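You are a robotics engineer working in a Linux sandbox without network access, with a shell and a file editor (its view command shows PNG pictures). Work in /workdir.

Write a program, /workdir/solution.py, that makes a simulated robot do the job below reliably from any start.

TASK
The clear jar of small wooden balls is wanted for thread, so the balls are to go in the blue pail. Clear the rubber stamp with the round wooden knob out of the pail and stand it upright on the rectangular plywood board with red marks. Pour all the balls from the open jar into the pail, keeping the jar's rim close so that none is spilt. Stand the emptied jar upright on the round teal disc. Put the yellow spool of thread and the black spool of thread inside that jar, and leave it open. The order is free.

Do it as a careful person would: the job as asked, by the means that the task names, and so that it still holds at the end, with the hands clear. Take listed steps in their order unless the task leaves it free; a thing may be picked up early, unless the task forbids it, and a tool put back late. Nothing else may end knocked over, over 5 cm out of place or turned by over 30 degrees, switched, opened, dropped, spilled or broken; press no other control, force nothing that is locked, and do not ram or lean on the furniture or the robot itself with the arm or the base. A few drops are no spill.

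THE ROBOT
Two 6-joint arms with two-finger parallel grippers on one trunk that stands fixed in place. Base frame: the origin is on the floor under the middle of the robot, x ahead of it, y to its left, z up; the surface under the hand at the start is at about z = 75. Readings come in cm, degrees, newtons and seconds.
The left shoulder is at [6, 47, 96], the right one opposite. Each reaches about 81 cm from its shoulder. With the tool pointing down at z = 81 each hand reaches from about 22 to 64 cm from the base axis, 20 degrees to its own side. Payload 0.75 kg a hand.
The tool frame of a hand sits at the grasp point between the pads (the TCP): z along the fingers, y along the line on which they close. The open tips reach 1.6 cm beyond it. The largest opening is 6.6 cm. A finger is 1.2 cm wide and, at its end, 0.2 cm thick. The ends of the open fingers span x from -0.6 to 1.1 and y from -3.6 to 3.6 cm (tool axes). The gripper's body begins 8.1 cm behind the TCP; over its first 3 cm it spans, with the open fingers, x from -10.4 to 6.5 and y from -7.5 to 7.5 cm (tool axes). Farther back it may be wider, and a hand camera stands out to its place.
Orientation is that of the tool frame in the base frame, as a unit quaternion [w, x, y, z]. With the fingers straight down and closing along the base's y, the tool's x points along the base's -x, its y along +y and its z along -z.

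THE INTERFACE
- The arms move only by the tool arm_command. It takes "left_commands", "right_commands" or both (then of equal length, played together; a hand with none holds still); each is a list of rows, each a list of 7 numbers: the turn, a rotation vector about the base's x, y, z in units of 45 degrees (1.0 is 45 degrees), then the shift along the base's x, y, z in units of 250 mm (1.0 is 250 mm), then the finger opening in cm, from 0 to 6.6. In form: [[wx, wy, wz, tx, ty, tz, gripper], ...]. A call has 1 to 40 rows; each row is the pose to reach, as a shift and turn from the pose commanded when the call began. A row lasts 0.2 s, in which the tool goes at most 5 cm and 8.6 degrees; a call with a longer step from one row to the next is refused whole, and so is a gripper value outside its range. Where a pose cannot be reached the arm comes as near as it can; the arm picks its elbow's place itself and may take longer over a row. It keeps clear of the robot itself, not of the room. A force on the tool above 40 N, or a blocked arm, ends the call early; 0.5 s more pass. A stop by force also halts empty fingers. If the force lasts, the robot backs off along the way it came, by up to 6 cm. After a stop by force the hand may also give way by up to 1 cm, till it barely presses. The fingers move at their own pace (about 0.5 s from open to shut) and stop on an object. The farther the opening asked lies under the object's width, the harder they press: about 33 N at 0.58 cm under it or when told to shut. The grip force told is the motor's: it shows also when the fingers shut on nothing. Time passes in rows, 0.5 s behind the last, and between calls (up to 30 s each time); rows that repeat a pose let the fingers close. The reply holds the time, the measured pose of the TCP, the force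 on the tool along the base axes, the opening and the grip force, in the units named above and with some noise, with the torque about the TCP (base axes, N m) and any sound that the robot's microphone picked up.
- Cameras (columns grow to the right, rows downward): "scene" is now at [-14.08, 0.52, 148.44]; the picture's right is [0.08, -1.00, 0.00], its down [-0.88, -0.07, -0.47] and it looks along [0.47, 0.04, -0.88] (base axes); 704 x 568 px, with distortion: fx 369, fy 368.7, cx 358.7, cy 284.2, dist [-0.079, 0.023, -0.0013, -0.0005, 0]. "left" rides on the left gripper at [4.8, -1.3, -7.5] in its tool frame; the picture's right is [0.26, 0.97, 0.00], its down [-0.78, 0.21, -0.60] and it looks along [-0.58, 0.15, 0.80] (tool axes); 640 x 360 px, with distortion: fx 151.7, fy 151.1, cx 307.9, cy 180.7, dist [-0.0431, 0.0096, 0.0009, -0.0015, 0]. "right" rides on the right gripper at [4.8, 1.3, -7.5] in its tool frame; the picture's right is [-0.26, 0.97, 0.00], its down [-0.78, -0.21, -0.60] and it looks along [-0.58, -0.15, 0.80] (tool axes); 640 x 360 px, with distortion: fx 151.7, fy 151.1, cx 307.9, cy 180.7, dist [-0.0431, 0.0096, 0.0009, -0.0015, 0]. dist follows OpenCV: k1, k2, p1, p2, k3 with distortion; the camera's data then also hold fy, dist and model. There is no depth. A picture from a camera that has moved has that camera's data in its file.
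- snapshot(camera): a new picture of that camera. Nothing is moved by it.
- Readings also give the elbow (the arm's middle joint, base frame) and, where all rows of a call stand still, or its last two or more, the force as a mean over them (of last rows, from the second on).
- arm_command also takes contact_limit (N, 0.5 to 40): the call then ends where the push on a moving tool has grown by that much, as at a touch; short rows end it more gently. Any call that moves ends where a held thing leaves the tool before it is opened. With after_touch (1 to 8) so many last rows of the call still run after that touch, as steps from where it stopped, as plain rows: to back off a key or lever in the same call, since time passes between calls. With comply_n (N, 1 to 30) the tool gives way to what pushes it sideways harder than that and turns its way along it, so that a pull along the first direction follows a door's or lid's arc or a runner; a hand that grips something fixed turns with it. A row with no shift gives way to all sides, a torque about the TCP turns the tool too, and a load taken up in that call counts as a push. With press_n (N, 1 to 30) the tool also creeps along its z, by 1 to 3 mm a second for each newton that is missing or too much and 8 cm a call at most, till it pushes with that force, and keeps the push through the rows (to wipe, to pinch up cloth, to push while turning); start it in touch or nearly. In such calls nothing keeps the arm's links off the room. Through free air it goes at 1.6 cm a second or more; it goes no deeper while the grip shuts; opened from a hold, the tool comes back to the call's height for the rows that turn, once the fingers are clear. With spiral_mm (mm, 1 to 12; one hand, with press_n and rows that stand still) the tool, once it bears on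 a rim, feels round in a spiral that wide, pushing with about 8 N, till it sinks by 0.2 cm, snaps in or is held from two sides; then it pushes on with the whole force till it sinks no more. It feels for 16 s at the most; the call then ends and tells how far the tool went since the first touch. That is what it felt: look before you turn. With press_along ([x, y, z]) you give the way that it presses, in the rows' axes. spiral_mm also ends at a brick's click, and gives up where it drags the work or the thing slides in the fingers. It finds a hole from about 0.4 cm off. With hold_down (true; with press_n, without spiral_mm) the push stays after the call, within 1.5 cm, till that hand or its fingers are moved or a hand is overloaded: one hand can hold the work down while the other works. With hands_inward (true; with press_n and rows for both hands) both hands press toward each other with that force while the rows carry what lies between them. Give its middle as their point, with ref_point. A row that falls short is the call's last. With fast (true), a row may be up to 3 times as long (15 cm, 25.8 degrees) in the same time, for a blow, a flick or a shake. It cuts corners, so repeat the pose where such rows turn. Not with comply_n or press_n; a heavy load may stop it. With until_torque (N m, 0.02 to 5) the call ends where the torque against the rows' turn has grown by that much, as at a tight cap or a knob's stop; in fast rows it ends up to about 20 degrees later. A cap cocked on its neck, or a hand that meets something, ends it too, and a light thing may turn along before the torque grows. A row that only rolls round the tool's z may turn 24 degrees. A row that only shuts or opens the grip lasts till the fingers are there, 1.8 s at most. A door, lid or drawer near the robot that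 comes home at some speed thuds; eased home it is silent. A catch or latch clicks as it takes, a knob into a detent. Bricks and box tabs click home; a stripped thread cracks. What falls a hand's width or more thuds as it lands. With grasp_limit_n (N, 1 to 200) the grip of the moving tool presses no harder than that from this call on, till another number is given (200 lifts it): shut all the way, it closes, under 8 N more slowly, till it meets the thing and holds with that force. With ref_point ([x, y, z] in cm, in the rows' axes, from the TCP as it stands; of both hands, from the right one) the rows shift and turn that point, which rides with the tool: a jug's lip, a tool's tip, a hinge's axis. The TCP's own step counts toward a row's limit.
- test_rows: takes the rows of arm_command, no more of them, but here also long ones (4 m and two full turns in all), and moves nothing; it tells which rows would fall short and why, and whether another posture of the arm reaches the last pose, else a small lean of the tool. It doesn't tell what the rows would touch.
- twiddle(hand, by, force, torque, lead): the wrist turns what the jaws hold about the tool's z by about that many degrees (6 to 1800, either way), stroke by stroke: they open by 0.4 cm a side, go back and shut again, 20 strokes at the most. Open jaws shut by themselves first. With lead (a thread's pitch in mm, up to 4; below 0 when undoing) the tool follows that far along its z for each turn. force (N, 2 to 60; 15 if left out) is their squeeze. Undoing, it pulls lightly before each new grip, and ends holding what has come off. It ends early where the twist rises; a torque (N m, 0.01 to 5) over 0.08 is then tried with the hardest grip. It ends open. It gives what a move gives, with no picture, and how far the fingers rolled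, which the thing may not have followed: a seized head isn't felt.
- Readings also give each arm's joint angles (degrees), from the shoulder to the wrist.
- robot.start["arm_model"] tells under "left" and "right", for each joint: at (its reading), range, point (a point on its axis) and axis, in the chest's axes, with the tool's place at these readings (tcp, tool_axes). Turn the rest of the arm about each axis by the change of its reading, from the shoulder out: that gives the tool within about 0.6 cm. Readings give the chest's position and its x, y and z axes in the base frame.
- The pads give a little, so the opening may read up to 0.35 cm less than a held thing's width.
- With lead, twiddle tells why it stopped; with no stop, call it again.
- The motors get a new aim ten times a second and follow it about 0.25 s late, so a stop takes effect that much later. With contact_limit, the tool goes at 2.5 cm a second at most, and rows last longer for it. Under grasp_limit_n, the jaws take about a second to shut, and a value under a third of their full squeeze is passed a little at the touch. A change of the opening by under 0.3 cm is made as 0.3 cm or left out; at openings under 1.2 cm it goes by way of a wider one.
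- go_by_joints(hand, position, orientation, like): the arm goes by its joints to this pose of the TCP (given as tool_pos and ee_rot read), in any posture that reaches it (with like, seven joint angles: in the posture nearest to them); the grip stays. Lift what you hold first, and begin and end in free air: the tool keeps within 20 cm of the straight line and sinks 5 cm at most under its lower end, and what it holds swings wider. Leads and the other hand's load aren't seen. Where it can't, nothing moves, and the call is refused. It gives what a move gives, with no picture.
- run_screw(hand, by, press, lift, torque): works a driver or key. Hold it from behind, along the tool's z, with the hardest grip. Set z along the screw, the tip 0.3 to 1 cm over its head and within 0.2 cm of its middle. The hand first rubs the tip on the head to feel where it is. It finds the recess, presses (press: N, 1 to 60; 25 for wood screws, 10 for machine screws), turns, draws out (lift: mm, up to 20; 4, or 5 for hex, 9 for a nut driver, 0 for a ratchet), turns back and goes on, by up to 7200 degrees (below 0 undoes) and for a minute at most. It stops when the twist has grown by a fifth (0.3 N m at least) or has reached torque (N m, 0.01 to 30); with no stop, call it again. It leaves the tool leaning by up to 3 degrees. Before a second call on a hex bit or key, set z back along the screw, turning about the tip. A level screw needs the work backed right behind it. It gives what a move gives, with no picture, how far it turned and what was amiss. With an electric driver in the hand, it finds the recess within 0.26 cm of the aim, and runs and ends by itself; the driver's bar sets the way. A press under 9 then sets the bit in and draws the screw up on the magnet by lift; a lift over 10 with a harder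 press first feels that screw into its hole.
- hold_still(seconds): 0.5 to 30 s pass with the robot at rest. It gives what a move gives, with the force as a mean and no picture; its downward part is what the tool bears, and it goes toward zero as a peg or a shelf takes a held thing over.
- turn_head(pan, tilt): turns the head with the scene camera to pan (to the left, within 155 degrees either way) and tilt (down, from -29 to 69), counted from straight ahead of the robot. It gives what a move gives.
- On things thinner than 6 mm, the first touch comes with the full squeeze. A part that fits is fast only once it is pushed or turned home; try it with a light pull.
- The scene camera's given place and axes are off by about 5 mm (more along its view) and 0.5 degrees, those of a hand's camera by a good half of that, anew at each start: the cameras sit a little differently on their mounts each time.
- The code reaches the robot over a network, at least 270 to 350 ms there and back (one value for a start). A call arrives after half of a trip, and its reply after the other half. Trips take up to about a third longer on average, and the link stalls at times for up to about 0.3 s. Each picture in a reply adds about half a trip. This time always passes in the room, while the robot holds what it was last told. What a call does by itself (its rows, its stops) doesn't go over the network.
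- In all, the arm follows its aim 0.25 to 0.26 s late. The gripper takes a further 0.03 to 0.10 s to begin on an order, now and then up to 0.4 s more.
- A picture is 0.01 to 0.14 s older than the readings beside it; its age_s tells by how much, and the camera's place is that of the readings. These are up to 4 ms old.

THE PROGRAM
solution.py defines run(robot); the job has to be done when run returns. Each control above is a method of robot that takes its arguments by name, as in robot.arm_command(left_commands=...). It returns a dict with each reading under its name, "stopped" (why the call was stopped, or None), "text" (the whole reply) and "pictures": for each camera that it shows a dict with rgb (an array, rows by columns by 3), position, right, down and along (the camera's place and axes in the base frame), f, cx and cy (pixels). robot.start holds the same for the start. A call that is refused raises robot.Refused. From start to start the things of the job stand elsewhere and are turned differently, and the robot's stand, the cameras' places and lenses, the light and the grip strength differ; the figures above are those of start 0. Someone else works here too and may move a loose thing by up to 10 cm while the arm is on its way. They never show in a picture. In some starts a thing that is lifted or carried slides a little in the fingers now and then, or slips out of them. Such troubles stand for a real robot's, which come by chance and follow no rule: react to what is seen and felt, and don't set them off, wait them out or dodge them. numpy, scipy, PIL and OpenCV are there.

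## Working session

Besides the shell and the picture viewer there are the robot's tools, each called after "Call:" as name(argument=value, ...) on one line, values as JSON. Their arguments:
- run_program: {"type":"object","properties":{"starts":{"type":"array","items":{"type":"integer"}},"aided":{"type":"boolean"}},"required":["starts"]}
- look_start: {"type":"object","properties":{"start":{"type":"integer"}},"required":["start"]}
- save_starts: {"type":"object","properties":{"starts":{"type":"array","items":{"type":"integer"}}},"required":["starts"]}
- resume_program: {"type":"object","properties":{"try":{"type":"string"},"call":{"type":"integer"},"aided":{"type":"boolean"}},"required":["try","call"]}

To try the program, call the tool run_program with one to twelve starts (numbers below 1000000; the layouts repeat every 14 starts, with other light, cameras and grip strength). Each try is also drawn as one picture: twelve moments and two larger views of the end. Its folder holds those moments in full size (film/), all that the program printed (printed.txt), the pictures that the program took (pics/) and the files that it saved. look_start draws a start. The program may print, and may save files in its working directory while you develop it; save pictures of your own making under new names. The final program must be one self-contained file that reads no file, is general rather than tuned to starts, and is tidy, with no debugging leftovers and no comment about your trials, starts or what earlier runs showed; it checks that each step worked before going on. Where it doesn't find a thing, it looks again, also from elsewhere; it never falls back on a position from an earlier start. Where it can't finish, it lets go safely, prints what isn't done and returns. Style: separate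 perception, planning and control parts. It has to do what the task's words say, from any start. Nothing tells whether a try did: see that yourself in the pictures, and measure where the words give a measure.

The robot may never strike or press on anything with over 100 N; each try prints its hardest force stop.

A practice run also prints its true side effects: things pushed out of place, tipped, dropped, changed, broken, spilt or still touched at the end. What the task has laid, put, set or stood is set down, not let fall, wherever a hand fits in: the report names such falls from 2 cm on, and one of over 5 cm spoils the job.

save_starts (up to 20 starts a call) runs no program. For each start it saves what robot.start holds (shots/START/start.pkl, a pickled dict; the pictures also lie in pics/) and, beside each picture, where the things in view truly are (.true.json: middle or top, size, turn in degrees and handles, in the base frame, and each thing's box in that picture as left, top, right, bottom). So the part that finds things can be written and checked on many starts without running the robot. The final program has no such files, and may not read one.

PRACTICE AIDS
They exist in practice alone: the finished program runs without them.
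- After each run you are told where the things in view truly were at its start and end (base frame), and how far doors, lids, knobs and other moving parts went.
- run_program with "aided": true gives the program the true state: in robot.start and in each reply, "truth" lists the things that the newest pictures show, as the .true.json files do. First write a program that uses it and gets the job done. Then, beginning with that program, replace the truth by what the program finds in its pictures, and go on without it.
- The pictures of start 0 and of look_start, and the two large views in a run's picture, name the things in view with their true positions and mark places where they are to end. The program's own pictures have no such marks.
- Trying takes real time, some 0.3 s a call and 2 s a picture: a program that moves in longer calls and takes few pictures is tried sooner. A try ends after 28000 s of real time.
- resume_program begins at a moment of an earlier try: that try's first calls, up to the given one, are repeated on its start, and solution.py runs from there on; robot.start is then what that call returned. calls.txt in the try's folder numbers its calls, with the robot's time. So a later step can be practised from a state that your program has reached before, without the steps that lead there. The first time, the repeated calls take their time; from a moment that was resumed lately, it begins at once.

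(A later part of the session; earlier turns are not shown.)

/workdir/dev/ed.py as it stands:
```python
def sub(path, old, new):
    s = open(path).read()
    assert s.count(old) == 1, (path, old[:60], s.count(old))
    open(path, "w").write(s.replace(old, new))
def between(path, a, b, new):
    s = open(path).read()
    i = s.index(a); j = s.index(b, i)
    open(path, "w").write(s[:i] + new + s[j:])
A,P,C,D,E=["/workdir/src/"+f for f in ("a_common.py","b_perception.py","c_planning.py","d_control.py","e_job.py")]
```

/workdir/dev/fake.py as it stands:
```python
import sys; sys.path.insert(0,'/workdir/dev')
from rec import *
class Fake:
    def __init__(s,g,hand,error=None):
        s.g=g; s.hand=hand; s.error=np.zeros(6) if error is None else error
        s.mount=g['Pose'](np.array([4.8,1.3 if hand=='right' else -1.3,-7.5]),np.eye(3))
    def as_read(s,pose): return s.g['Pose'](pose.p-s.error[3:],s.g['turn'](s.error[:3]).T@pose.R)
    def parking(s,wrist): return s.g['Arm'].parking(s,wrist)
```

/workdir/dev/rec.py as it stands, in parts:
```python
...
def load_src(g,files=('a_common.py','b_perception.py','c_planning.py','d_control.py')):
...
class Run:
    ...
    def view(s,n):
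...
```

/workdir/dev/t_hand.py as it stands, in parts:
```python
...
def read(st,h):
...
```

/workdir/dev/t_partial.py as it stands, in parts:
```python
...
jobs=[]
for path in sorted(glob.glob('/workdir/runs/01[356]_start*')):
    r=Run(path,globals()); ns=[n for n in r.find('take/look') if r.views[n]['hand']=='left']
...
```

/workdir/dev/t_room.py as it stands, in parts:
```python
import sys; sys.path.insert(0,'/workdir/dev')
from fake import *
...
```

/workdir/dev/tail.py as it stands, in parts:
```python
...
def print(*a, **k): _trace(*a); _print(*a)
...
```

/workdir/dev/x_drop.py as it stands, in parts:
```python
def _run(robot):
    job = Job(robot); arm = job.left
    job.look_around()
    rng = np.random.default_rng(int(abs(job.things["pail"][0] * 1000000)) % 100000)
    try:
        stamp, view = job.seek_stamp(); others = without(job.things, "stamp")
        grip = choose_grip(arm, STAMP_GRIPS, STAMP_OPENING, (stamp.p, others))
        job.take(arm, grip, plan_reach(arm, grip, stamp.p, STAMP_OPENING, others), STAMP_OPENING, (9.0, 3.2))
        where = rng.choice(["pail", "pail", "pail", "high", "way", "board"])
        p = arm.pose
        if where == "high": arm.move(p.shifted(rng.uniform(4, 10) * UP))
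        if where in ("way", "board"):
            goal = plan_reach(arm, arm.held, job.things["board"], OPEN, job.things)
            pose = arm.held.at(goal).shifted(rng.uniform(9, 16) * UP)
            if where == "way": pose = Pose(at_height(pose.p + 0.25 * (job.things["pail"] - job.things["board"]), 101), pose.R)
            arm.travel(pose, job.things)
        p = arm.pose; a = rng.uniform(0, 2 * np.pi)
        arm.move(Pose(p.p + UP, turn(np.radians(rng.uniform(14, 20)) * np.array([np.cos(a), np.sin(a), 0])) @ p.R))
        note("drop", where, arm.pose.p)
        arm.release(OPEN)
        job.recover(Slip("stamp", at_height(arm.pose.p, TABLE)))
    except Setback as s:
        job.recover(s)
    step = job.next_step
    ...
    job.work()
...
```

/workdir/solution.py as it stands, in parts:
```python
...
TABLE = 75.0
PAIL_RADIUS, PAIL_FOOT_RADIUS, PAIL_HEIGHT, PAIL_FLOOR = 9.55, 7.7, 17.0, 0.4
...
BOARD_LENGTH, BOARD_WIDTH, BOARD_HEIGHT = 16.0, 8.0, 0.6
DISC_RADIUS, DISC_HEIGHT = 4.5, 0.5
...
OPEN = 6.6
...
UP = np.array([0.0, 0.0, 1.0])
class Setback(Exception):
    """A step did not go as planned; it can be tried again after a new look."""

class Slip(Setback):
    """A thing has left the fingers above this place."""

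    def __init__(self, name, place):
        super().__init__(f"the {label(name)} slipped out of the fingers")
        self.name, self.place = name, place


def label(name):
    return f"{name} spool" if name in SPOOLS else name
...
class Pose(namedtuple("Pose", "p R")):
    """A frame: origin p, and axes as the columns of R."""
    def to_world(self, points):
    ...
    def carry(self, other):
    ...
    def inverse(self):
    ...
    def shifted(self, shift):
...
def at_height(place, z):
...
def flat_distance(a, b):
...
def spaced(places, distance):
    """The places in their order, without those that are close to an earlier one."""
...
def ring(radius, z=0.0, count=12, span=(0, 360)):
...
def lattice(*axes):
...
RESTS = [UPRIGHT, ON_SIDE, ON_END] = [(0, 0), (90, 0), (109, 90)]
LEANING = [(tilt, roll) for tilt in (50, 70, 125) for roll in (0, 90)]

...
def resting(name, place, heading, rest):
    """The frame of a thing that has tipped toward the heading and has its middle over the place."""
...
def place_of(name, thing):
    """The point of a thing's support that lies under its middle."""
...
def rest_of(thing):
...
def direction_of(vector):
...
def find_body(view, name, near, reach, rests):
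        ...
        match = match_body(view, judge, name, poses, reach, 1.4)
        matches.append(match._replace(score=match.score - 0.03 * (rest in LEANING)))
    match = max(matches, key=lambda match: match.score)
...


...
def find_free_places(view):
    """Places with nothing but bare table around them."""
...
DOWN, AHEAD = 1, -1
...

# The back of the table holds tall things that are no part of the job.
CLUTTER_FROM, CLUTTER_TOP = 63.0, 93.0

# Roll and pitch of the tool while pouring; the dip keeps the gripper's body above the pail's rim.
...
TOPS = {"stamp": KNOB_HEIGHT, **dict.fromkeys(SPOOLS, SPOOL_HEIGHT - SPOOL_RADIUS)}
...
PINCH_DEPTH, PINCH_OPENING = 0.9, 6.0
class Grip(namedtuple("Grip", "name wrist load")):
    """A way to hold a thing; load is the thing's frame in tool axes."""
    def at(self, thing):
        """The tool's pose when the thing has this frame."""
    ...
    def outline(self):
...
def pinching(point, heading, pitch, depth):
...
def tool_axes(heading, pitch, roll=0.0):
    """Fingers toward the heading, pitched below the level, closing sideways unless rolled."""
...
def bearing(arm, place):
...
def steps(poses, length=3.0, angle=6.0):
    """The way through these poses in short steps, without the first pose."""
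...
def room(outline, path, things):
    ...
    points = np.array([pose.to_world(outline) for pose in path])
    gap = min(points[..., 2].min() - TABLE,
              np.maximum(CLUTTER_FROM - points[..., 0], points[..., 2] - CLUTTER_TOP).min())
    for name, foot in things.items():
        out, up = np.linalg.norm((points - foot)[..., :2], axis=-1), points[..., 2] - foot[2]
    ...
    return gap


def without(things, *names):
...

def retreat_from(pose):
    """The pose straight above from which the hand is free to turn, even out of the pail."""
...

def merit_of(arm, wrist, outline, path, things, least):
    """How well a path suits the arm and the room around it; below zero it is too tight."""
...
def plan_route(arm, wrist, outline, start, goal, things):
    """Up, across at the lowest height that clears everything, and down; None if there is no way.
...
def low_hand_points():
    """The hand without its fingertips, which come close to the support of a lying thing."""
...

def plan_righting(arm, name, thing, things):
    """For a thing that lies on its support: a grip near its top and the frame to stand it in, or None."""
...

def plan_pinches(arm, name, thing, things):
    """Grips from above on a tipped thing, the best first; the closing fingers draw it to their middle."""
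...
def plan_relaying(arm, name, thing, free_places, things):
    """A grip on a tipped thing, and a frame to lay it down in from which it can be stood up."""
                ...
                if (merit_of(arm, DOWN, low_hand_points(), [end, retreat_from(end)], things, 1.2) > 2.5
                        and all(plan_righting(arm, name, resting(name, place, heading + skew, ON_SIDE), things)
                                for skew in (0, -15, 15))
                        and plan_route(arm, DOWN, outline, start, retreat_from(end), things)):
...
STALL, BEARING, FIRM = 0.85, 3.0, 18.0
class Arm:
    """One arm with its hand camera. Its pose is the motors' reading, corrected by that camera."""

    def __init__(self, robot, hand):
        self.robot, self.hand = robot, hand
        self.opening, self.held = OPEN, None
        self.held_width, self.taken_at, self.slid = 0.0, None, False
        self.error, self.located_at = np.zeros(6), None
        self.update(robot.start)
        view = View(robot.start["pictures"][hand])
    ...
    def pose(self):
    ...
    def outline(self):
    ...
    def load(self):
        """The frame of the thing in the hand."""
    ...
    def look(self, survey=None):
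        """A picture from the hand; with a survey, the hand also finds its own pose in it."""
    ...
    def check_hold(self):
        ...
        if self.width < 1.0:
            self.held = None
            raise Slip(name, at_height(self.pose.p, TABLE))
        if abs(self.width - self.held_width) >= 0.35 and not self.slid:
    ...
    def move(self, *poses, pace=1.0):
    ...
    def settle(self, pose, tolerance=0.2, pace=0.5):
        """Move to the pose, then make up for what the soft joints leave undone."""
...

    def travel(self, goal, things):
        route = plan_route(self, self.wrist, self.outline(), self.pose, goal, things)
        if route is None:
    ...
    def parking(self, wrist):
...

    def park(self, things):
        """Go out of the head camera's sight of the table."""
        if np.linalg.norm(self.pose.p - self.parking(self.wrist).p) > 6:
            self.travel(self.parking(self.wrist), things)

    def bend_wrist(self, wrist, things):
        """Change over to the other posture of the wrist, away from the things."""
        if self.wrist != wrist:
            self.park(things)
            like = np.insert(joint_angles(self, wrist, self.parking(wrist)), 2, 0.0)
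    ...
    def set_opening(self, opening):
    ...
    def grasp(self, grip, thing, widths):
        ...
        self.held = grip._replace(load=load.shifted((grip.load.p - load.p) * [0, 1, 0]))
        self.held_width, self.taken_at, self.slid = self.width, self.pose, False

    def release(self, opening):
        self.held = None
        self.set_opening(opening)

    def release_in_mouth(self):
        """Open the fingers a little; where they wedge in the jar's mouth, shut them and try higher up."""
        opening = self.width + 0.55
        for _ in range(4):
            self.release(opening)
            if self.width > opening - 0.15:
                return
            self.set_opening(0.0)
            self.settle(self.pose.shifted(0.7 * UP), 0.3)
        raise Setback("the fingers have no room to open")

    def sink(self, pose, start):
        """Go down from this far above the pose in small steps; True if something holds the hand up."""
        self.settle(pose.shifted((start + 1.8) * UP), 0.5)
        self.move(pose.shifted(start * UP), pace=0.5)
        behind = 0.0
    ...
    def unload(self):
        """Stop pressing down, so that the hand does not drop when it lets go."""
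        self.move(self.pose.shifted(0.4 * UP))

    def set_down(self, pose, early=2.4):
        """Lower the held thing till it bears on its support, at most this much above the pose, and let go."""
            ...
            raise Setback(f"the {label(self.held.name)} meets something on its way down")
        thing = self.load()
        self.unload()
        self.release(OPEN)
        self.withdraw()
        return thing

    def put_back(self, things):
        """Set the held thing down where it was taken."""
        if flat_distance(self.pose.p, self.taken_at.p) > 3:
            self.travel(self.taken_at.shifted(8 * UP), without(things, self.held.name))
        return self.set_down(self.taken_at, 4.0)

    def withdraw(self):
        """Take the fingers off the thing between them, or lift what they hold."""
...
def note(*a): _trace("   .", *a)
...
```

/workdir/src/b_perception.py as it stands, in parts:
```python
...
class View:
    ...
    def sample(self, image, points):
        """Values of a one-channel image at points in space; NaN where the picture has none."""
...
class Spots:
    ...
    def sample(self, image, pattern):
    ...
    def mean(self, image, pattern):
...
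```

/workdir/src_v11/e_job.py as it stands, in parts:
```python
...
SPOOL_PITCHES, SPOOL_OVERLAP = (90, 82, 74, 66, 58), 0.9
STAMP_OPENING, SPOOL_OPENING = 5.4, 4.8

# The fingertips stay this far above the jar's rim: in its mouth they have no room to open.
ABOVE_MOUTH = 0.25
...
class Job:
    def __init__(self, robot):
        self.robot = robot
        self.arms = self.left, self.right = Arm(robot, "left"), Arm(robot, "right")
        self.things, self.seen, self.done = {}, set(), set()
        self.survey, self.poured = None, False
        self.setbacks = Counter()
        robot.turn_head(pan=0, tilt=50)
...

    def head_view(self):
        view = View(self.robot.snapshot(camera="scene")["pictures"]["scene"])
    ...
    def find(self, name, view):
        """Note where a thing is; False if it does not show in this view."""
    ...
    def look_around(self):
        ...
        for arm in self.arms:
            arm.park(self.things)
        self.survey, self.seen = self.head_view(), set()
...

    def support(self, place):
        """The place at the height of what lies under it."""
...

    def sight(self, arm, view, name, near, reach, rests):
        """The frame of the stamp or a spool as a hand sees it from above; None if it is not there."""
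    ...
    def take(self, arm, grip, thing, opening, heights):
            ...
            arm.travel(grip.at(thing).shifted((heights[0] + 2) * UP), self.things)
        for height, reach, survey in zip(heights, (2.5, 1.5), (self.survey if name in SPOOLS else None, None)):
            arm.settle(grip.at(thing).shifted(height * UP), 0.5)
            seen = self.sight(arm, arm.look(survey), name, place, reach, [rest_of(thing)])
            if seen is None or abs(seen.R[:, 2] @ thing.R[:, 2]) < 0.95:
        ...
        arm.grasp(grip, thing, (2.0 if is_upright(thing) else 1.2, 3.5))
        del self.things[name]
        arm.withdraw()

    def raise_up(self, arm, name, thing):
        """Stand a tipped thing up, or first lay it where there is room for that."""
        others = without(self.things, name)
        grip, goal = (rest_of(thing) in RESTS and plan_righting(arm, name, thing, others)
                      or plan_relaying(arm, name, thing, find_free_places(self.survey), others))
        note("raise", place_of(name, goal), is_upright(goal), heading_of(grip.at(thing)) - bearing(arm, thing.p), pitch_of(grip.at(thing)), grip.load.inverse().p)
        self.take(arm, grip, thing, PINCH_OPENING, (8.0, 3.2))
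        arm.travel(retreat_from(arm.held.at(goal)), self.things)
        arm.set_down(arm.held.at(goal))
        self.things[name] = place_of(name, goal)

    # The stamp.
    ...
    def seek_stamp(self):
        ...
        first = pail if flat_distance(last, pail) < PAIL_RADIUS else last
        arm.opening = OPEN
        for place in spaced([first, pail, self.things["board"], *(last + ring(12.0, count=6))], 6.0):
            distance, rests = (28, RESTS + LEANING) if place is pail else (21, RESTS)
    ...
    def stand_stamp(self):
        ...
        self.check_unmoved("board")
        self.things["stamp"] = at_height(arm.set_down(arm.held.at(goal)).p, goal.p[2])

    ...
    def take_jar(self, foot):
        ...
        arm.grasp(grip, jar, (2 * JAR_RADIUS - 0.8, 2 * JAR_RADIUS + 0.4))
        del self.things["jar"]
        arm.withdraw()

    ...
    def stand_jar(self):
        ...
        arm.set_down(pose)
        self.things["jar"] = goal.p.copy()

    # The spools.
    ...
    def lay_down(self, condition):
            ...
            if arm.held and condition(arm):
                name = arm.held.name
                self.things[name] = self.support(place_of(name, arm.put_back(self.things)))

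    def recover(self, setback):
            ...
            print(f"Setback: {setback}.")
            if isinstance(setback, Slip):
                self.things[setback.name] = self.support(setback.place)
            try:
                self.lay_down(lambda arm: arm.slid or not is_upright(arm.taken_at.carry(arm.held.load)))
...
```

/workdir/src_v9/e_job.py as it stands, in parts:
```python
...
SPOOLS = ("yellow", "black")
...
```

```bash
cd /workdir && cat > /tmp/t2.py <<'E'
import sys; sys.path.insert(0,'/workdir/dev')
from fake import *
load_src(globals())
for run in ('017_start9','017_start2','017_start7','016_start40'):
    r=Run('/workdir/runs/'+run,globals()); n=r.find('head_view')[0]; v=r.view(n)
    xs=np.arange(8,40,0.25)
    for y in (0,):
        b=v.sample(v.rgb.mean(2),np.column_stack([xs,np.full_like(xs,y),np.full_like(xs,82.5)]))
        print(run,y,xs[np.argmax(np.diff(b)[:60])], end=' ')
    b=v.sample(v.rgb.mean(2),np.column_stack([xs,np.full_like(xs,-25),np.full_like(xs,75)])); print(b[::4].round())
E
python3 /tmp/t2.py; cat dev/t_room.py | head -40
```

```text
017_start9 0 18.25 [ 52.  51.  50.  51.  53.  54.  53.  52.  53.  56.  57.  57.  57.  56.
 117. 116. 118. 112. 126. 130. 131. 133. 131. 125.  65. 139. 165. 154.
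 167. 181. 173. 159.]
017_start2 0 18.25 [ 47.  47.  48.  49.  48.  51.  49.  52.  51.  52.  50.  50.  53.  53.
  95. 106. 115. 117. 122.  47.  85. 132. 138. 138. 150. 143. 154. 155.
 160. 166. 161. 158.]
017_start7 0 18.0 [ 57.  58.  59.  61.  61.  63.  64.  63.  65.  63.  66.  67.  67.  67.
 134. 139. 151. 143.  96.  58. 154. 163. 164. 167. 159. 132.  25. 234.
 206. 230. 198. 189.]
016_start40 0 17.5 [ 47.  47.  47.  48.  49.  49.  50.  52.  51.  53.  52.  54.  54.  77.
 119. 117. 117. 124.  56.  70. 118. 126. 127. 119. 101. 113.  20.  38.
 175. 191. 158. 153.]
import sys; sys.path.insert(0,'/workdir/dev')
from fake import *
load_src(globals())
arm=Fake(globals(),'right')
def layout(s):
    t=json.load(open(glob.glob(f'/workdir/shots/{s}/pics/*scene*.true.json')[0])); t=t if isinstance(t,list) else t['things']
    th={}; sp=[]
    for x in t:
        c=x.get('centre') or x.get('top') or x.get('middle')
        if c is None: continue
        p=np.array([c[0],c[1],TABLE]); n=x['name']
        if 'spool' in n: th[SPOOLS[len(sp)]]=p; sp.append(1)
        elif n.endswith('pail'): th['pail']=p
        elif n.endswith('jar') and c[0]<62: th['jar']=p
        elif 'lid' in n and c[0]<62: th['lid']=p
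        elif 'disc' in n or 'coaster' in n: th['disc']=p+DISC_HEIGHT*UP
    return th
if __name__=='__main__':
  for s in range(14):
    th=layout(s)
    if 'disc' not in th:
        v=plain_view(globals(),glob.glob(f'/workdir/shots/{s}/pics/*scene*.png')[0]); th['disc']=find_disc(v)
    print(s,{k:v[:2].round(0).tolist() for k,v in th.items()})
    others=without(th,'jar')
    for site in ('jar','disc'):
      for grip in grips("jar", AHEAD, (30,40), 4.7, -0.5):
        row=[]
        for swing in range(-70,71,10):
            thing=standing(th[site],bearing(arm,th[site])+swing); pose=grip.at(thing)
            back=pose.shifted(-8*pose.R[:,2])
            path=[back,*steps([back,pose,retreat_from(pose)],1.5)]
            g=room(hand_points(OPEN),path,others); e=ease(arm,AHEAD,path)
            row.append(f"{g:3.1f}/{e:<3.0f}" if e>=0 else '   -   ')
        print(f"   {site:4s}{pitch_of(pose):.0f}",*row)
```

```bash
cd /workdir && cat > /tmp/e1.py <<'E'
import sys; sys.path.insert(0,'/workdir/dev')
from ed import *
sub(A,'''class Slip(Setback):
    """A thing has left the fingers above this place."""

    def __init__(self, name, place):
        super().__init__(f"the {label(name)} slipped out of the fingers")
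        self.name, self.place = name, place


''','')
sub(A,'LEANING = [(tilt, roll) for tilt in (50, 70, 125) for roll in (0, 90)]','LEANING = [(40, 0), (52, 0), (64, 0), (76, 0), (60, 90), (80, 90)]')
sub(P,'0.03 * (rest in LEANING)','0.03 * (rest not in RESTS)')
sub(C,'''# The back of the table holds tall things that are no part of the job.
CLUTTER_FROM, CLUTTER_TOP = 63.0, 93.0
''','''# The hands work between the platform that carries the arms and tall things at the back of the table.
PLATFORM_TO, PLATFORM_TOP = 19.0, 84.0
CLUTTER_FROM, CLUTTER_TOP = 63.0, 93.0
''')
sub(C,'''    gap = min(points[..., 2].min() - TABLE,
''','''    gap = min(points[..., 2].min() - TABLE,
              np.maximum(points[..., 0] - PLATFORM_TO, points[..., 2] - PLATFORM_TOP).min(),
''')
sub(C,'''def retreat_from(pose):''','''def support(place, things):
    """The place at the height of what lies under it."""
    for name, radius, height in (("pail", PAIL_FOOT_RADIUS, PAIL_FLOOR), ("disc", DISC_RADIUS, DISC_HEIGHT),
                                 ("board", BOARD_WIDTH / 2, BOARD_HEIGHT)):
        if name in things and flat_distance(place, things[name]) < radius:
            return at_height(place, TABLE + height)
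    return at_height(place, TABLE)


def retreat_from(pose):''')
between(C,'def plan_righting(','def plan_pinches(','''def plan_righting(arm, name, thing, places, things):
    """For a thing that lies flat: a grip near its top and a frame to stand it in at one of the places."""
    def option(place, spin, lying, raised):
        heading = direction_of(thing.R[:, 2]) + spin
        start = pinching(thing.to_world(TOPS[name] * UP), heading, lying, PINCH_DEPTH)
        grip = Grip(name, DOWN, start.inverse().carry(thing))
        swing = bearing(arm, place) - bearing(arm, start.p)
        goal = Pose(start.p, tool_axes(heading + swing, raised)).carry(grip.load)
        goal = goal.shifted(place - place_of(name, goal))
        end = grip.at(goal)
        path = [start, *steps([start, retreat_from(start), retreat_from(end), end])]
        return merit_of(arm, DOWN, low_hand_points(), path, things, 1.2), (grip, goal)

    for place in places:
        merit, plan = max(option(place, 0, 130, 40), option(place, 180, 45, 135), key=lambda option: option[0])
        if merit > 2.5:
            return plan
    return None


''')
sub(C,'''                        and all(plan_righting(arm, name, resting(name, place, heading + skew, ON_SIDE), things)
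                                for skew in (0, -15, 15))''','''                        and all(plan_righting(arm, name, resting(name, place, heading + skew, ON_SIDE),
                                              [place], things) for skew in (0, -15, 15))''')
# control
sub(D,'''    """One arm with its hand camera. Its pose is the motors' reading, corrected by that camera."""

    def __init__(self, robot, hand):
        self.robot, self.hand = robot, hand
''','''    """One arm with its hand camera. Its pose is the motors' reading, corrected by that camera.

    things holds the place of each thing on the table; the arm avoids them and notes those it moves.
    """

    def __init__(self, robot, hand, things):
        self.robot, self.hand, self.things = robot, hand, things
''')
sub(D,'''            self.held = None
            raise Slip(name, at_height(self.pose.p, TABLE))''','''            self.note_left()
            raise Setback(f"the {label(name)} slipped out of the fingers")''')
sub(D,'''    def travel(self, goal, things):
        route = plan_route(self, self.wrist, self.outline(), self.pose, goal, things)''','''    def travel(self, goal):
        route = plan_route(self, self.wrist, self.outline(), self.pose, goal, self.things)''')
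sub(D,'def park(self, things):','def park(self):')
sub(D,'self.travel(self.parking(self.wrist), things)','self.travel(self.parking(self.wrist))')
sub(D,'def bend_wrist(self, wrist, things):','def bend_wrist(self, wrist):')
sub(D,'self.park(things)','self.park()')
between(D,'''        self.held_width, self.taken_at, self.slid = self.width, self.pose, False''','''    def sink(''','''        self.held_width, self.taken_at, self.slid = self.width, self.pose, False
        del self.things[grip.name]

    def note_left(self):
        """The held thing stays behind, on what is under it."""
        self.things[self.held.name] = support(place_of(self.held.name, self.load()), self.things)
        self.held = None

    def release_in_mouth(self):
        """Open the fingers a little; where they wedge in the jar's mouth, shut them and try higher up."""
        opening = self.width + 0.55
        self.note_left()
        for _ in range(4):
            self.set_opening(opening)
            if self.width > opening - 0.15:
                return
            self.set_opening(0.0)
            self.settle(self.pose.shifted(0.7 * UP), 0.3)
        raise Setback("the fingers have no room to open")

''')
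sub(D,'''        """Stop pressing down, so that the hand does not drop when it lets go."""
        self.move(self.pose.shifted(0.4 * UP))
''','''        """Stop pressing down, so that the hand does not drop or scrape when it lets go."""
        for _ in range(3):
            self.move(self.pose.shifted(0.4 * UP))
            if self.upward_force < 2 * BEARING:
                return
''')
between(D,'''        thing = self.load()
        self.unload()''','''    def withdraw(''','''        self.unload()
        self.note_left()
        self.set_opening(OPEN)
        self.withdraw()

    def put_back(self):
        """Set the held thing down where it was taken."""
        if flat_distance(self.pose.p, self.taken_at.p) > 3:
            self.travel(self.taken_at.shifted(8 * UP))
        self.set_down(self.taken_at, 4.0)

''')
# job
s=open(E).read()
import re
s=s.replace('''        self.arms = self.left, self.right = Arm(robot, "left"), Arm(robot, "right")
        self.things, self.seen, self.done = {}, set(), set()
''','''        self.things, self.seen, self.done = {}, set(), set()
        self.arms = self.left, self.right = Arm(robot, "left", self.things), Arm(robot, "right", self.things)
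''')
s=s.replace('arm.park(self.things)','arm.park()')
s=re.sub(r'(arm\.bend_wrist\(\w+), self\.things\)',r'\1)',s)
s=re.sub(r'(arm\.travel\(.*), self\.things\)',r'\1)',s)
s=re.sub(r'self\.support\((self\.need\("jar"\)|place)\)',r'support(\1, self.things)',s)
open(E,'w').write(s)
between(E,'    def support(self, place):','    def sight(','')
sub(E,'''        del self.things[name]
        arm.withdraw()''','''        arm.withdraw()''')
sub(E,'''        del self.things["jar"]
''','')
sub(E,'''        for height, reach, survey in zip(heights, (2.5, 1.5), (self.survey if name in SPOOLS else None, None)):
            arm.settle(grip.at(thing).shifted(height * UP), 0.5)
            seen = self.sight(arm, arm.look(survey), name, place, reach, [rest_of(thing)])''','''        tilt, roll = rest = rest_of(thing)
        rests = [rest] if rest in RESTS else [(tilt + extra, roll) for extra in (0, -5, 5)]
        for height, reach, survey in zip(heights, (2.5, 1.5), (self.survey if name in SPOOLS else None, None)):
            arm.settle(grip.at(thing).shifted(height * UP), 0.5)
            seen = self.sight(arm, arm.look(survey), name, place, reach, rests)''')
between(E,'''        others = without(self.things, name)
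        grip, goal = (rest_of''','''        note("raise"''','''        others, place = without(self.things, name), place_of(name, thing)
        free = find_free_places(self.survey)
        nearest = list(spaced(sorted(free, key=lambda other: flat_distance(other, place)), 5.0))[:6]
        places = [others["board"], *nearest, place] if name == "stamp" else [*nearest, place]
        grip, goal = (rest_of(thing) in RESTS and plan_righting(arm, name, thing, places, others)
                      or plan_relaying(arm, name, thing, free, others))
''')
sub(E,'''        self.things[name] = place_of(name, goal)
''','')
sub(E,'''        arm.opening = OPEN
        for place in spaced([first, pail, self.things["board"], *(last + ring(12.0, count=6))], 6.0):''','''        elsewhere = sorted(STAMP_SEARCH, key=lambda place: flat_distance(place, last))
        arm.opening = OPEN
        for place in spaced([first, pail, self.things["board"], *elsewhere], 3.0):''')
sub(E,'''STAMP_OPENING, SPOOL_OPENING = 5.4, 4.8
''','''STAMP_OPENING, SPOOL_OPENING = 5.4, 4.8
STAMP_SEARCH = lattice(np.arange(30.0, 55.0, 12.0), np.arange(-8.0, 53.0, 12.0), [TABLE])
''')
sub(E,'self.things["stamp"] = at_height(arm.set_down(arm.held.at(goal)).p, goal.p[2])','arm.set_down(arm.held.at(goal))')
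sub(E,'''        self.things["jar"] = goal.p.copy()
''','')
sub(E,'''                name = arm.held.name
                self.things[name] = self.support(place_of(name, arm.put_back(self.things)))''','''                arm.put_back()''')
sub(E,'''            if isinstance(setback, Slip):
                self.things[setback.name] = self.support(setback.place)
''','')
E
python3 /tmp/e1.py && grep -n "self.support\|Slip\|\.release(\|self.things)" src/e_job.py
sed -i 's/, job.things)$/)/; s/arm.release(OPEN)/arm.note_left(); arm.set_opening(OPEN)/; s/job.recover(Slip.*/job.recover(Setback("dropped on purpose"))/' dev/x_drop.py dev/x_tip.py; sed -i 's/goal = plan_reach(arm, arm.held, job.things\["board"\], OPEN)/goal = plan_reach(arm, arm.held, job.things["board"], OPEN, job.things)/' dev/x_drop.py; cat dev/x_drop.py; dev/build.sh dev/x_drop.py; python3 -m pyflakes solution.py 2>/dev/null | head
```

```text
28:        self.arms = self.left, self.right = Arm(robot, "left", self.things), Arm(robot, "right", self.things)
82:        note("things", {k: v[:2].round(1).tolist() for k, v in self.things.items()}, "unseen", set(self.things) - set(self.seen), sorted(self.done))
87:        route = plan_view(arm, point, heading, steepest, distance, self.things)
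135:        self.things[name] = arm.level(view, place, support(place, self.things)[2])
204:                stamp = self.sight(arm, view, "stamp", support(place, self.things), 7.0, rests)
222:        goal = plan_reach(arm, arm.held, self.things["board"], OPEN, self.things)
234:            self.take_jar(support(self.need("jar"), self.things))
292:        goal = plan_reach(arm, arm.held, self.things["disc"], OPEN, self.things)
328:            spool = view and self.sight(arm, view, name, support(place, self.things), 3.5, [UPRIGHT, ON_SIDE])

def _run(robot):
    job = Job(robot); arm = job.left
    job.look_around()
    rng = np.random.default_rng(int(abs(job.things["pail"][0] * 1000000)) % 100000)
    try:
        stamp, view = job.seek_stamp(); others = without(job.things, "stamp")
        grip = choose_grip(arm, STAMP_GRIPS, STAMP_OPENING, (stamp.p, others))
        job.take(arm, grip, plan_reach(arm, grip, stamp.p, STAMP_OPENING, others), STAMP_OPENING, (9.0, 3.2))
        where = rng.choice(["pail", "pail", "pail", "high", "way", "board"])
        p = arm.pose
        if where == "high": arm.move(p.shifted(rng.uniform(4, 10) * UP))
        if where in ("way", "board"):
            goal = plan_reach(arm, arm.held, job.things["board"], OPEN, job.things)
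            pose = arm.held.at(goal).shifted(rng.uniform(9, 16) * UP)
            if where == "way": pose = Pose(at_height(pose.p + 0.25 * (job.things["pail"] - job.things["board"]), 101), pose.R)
            arm.travel(pose)
        p = arm.pose; a = rng.uniform(0, 2 * np.pi)
        arm.move(Pose(p.p + UP, turn(np.radians(rng.uniform(14, 20)) * np.array([np.cos(a), np.sin(a), 0])) @ p.R))
        note("drop", where, arm.pose.p)
        arm.note_left(); arm.set_opening(OPEN)
        job.recover(Setback("dropped on purpose"))
    except Setback as s:
        job.recover(s)
    step = job.next_step
    job.next_step = lambda: (None, None) if "stamp" in job.done else step()
    job.work()
    print("stamp done" if "stamp" in job.done else "STAMP NOT DONE")
1794 solution.py
```

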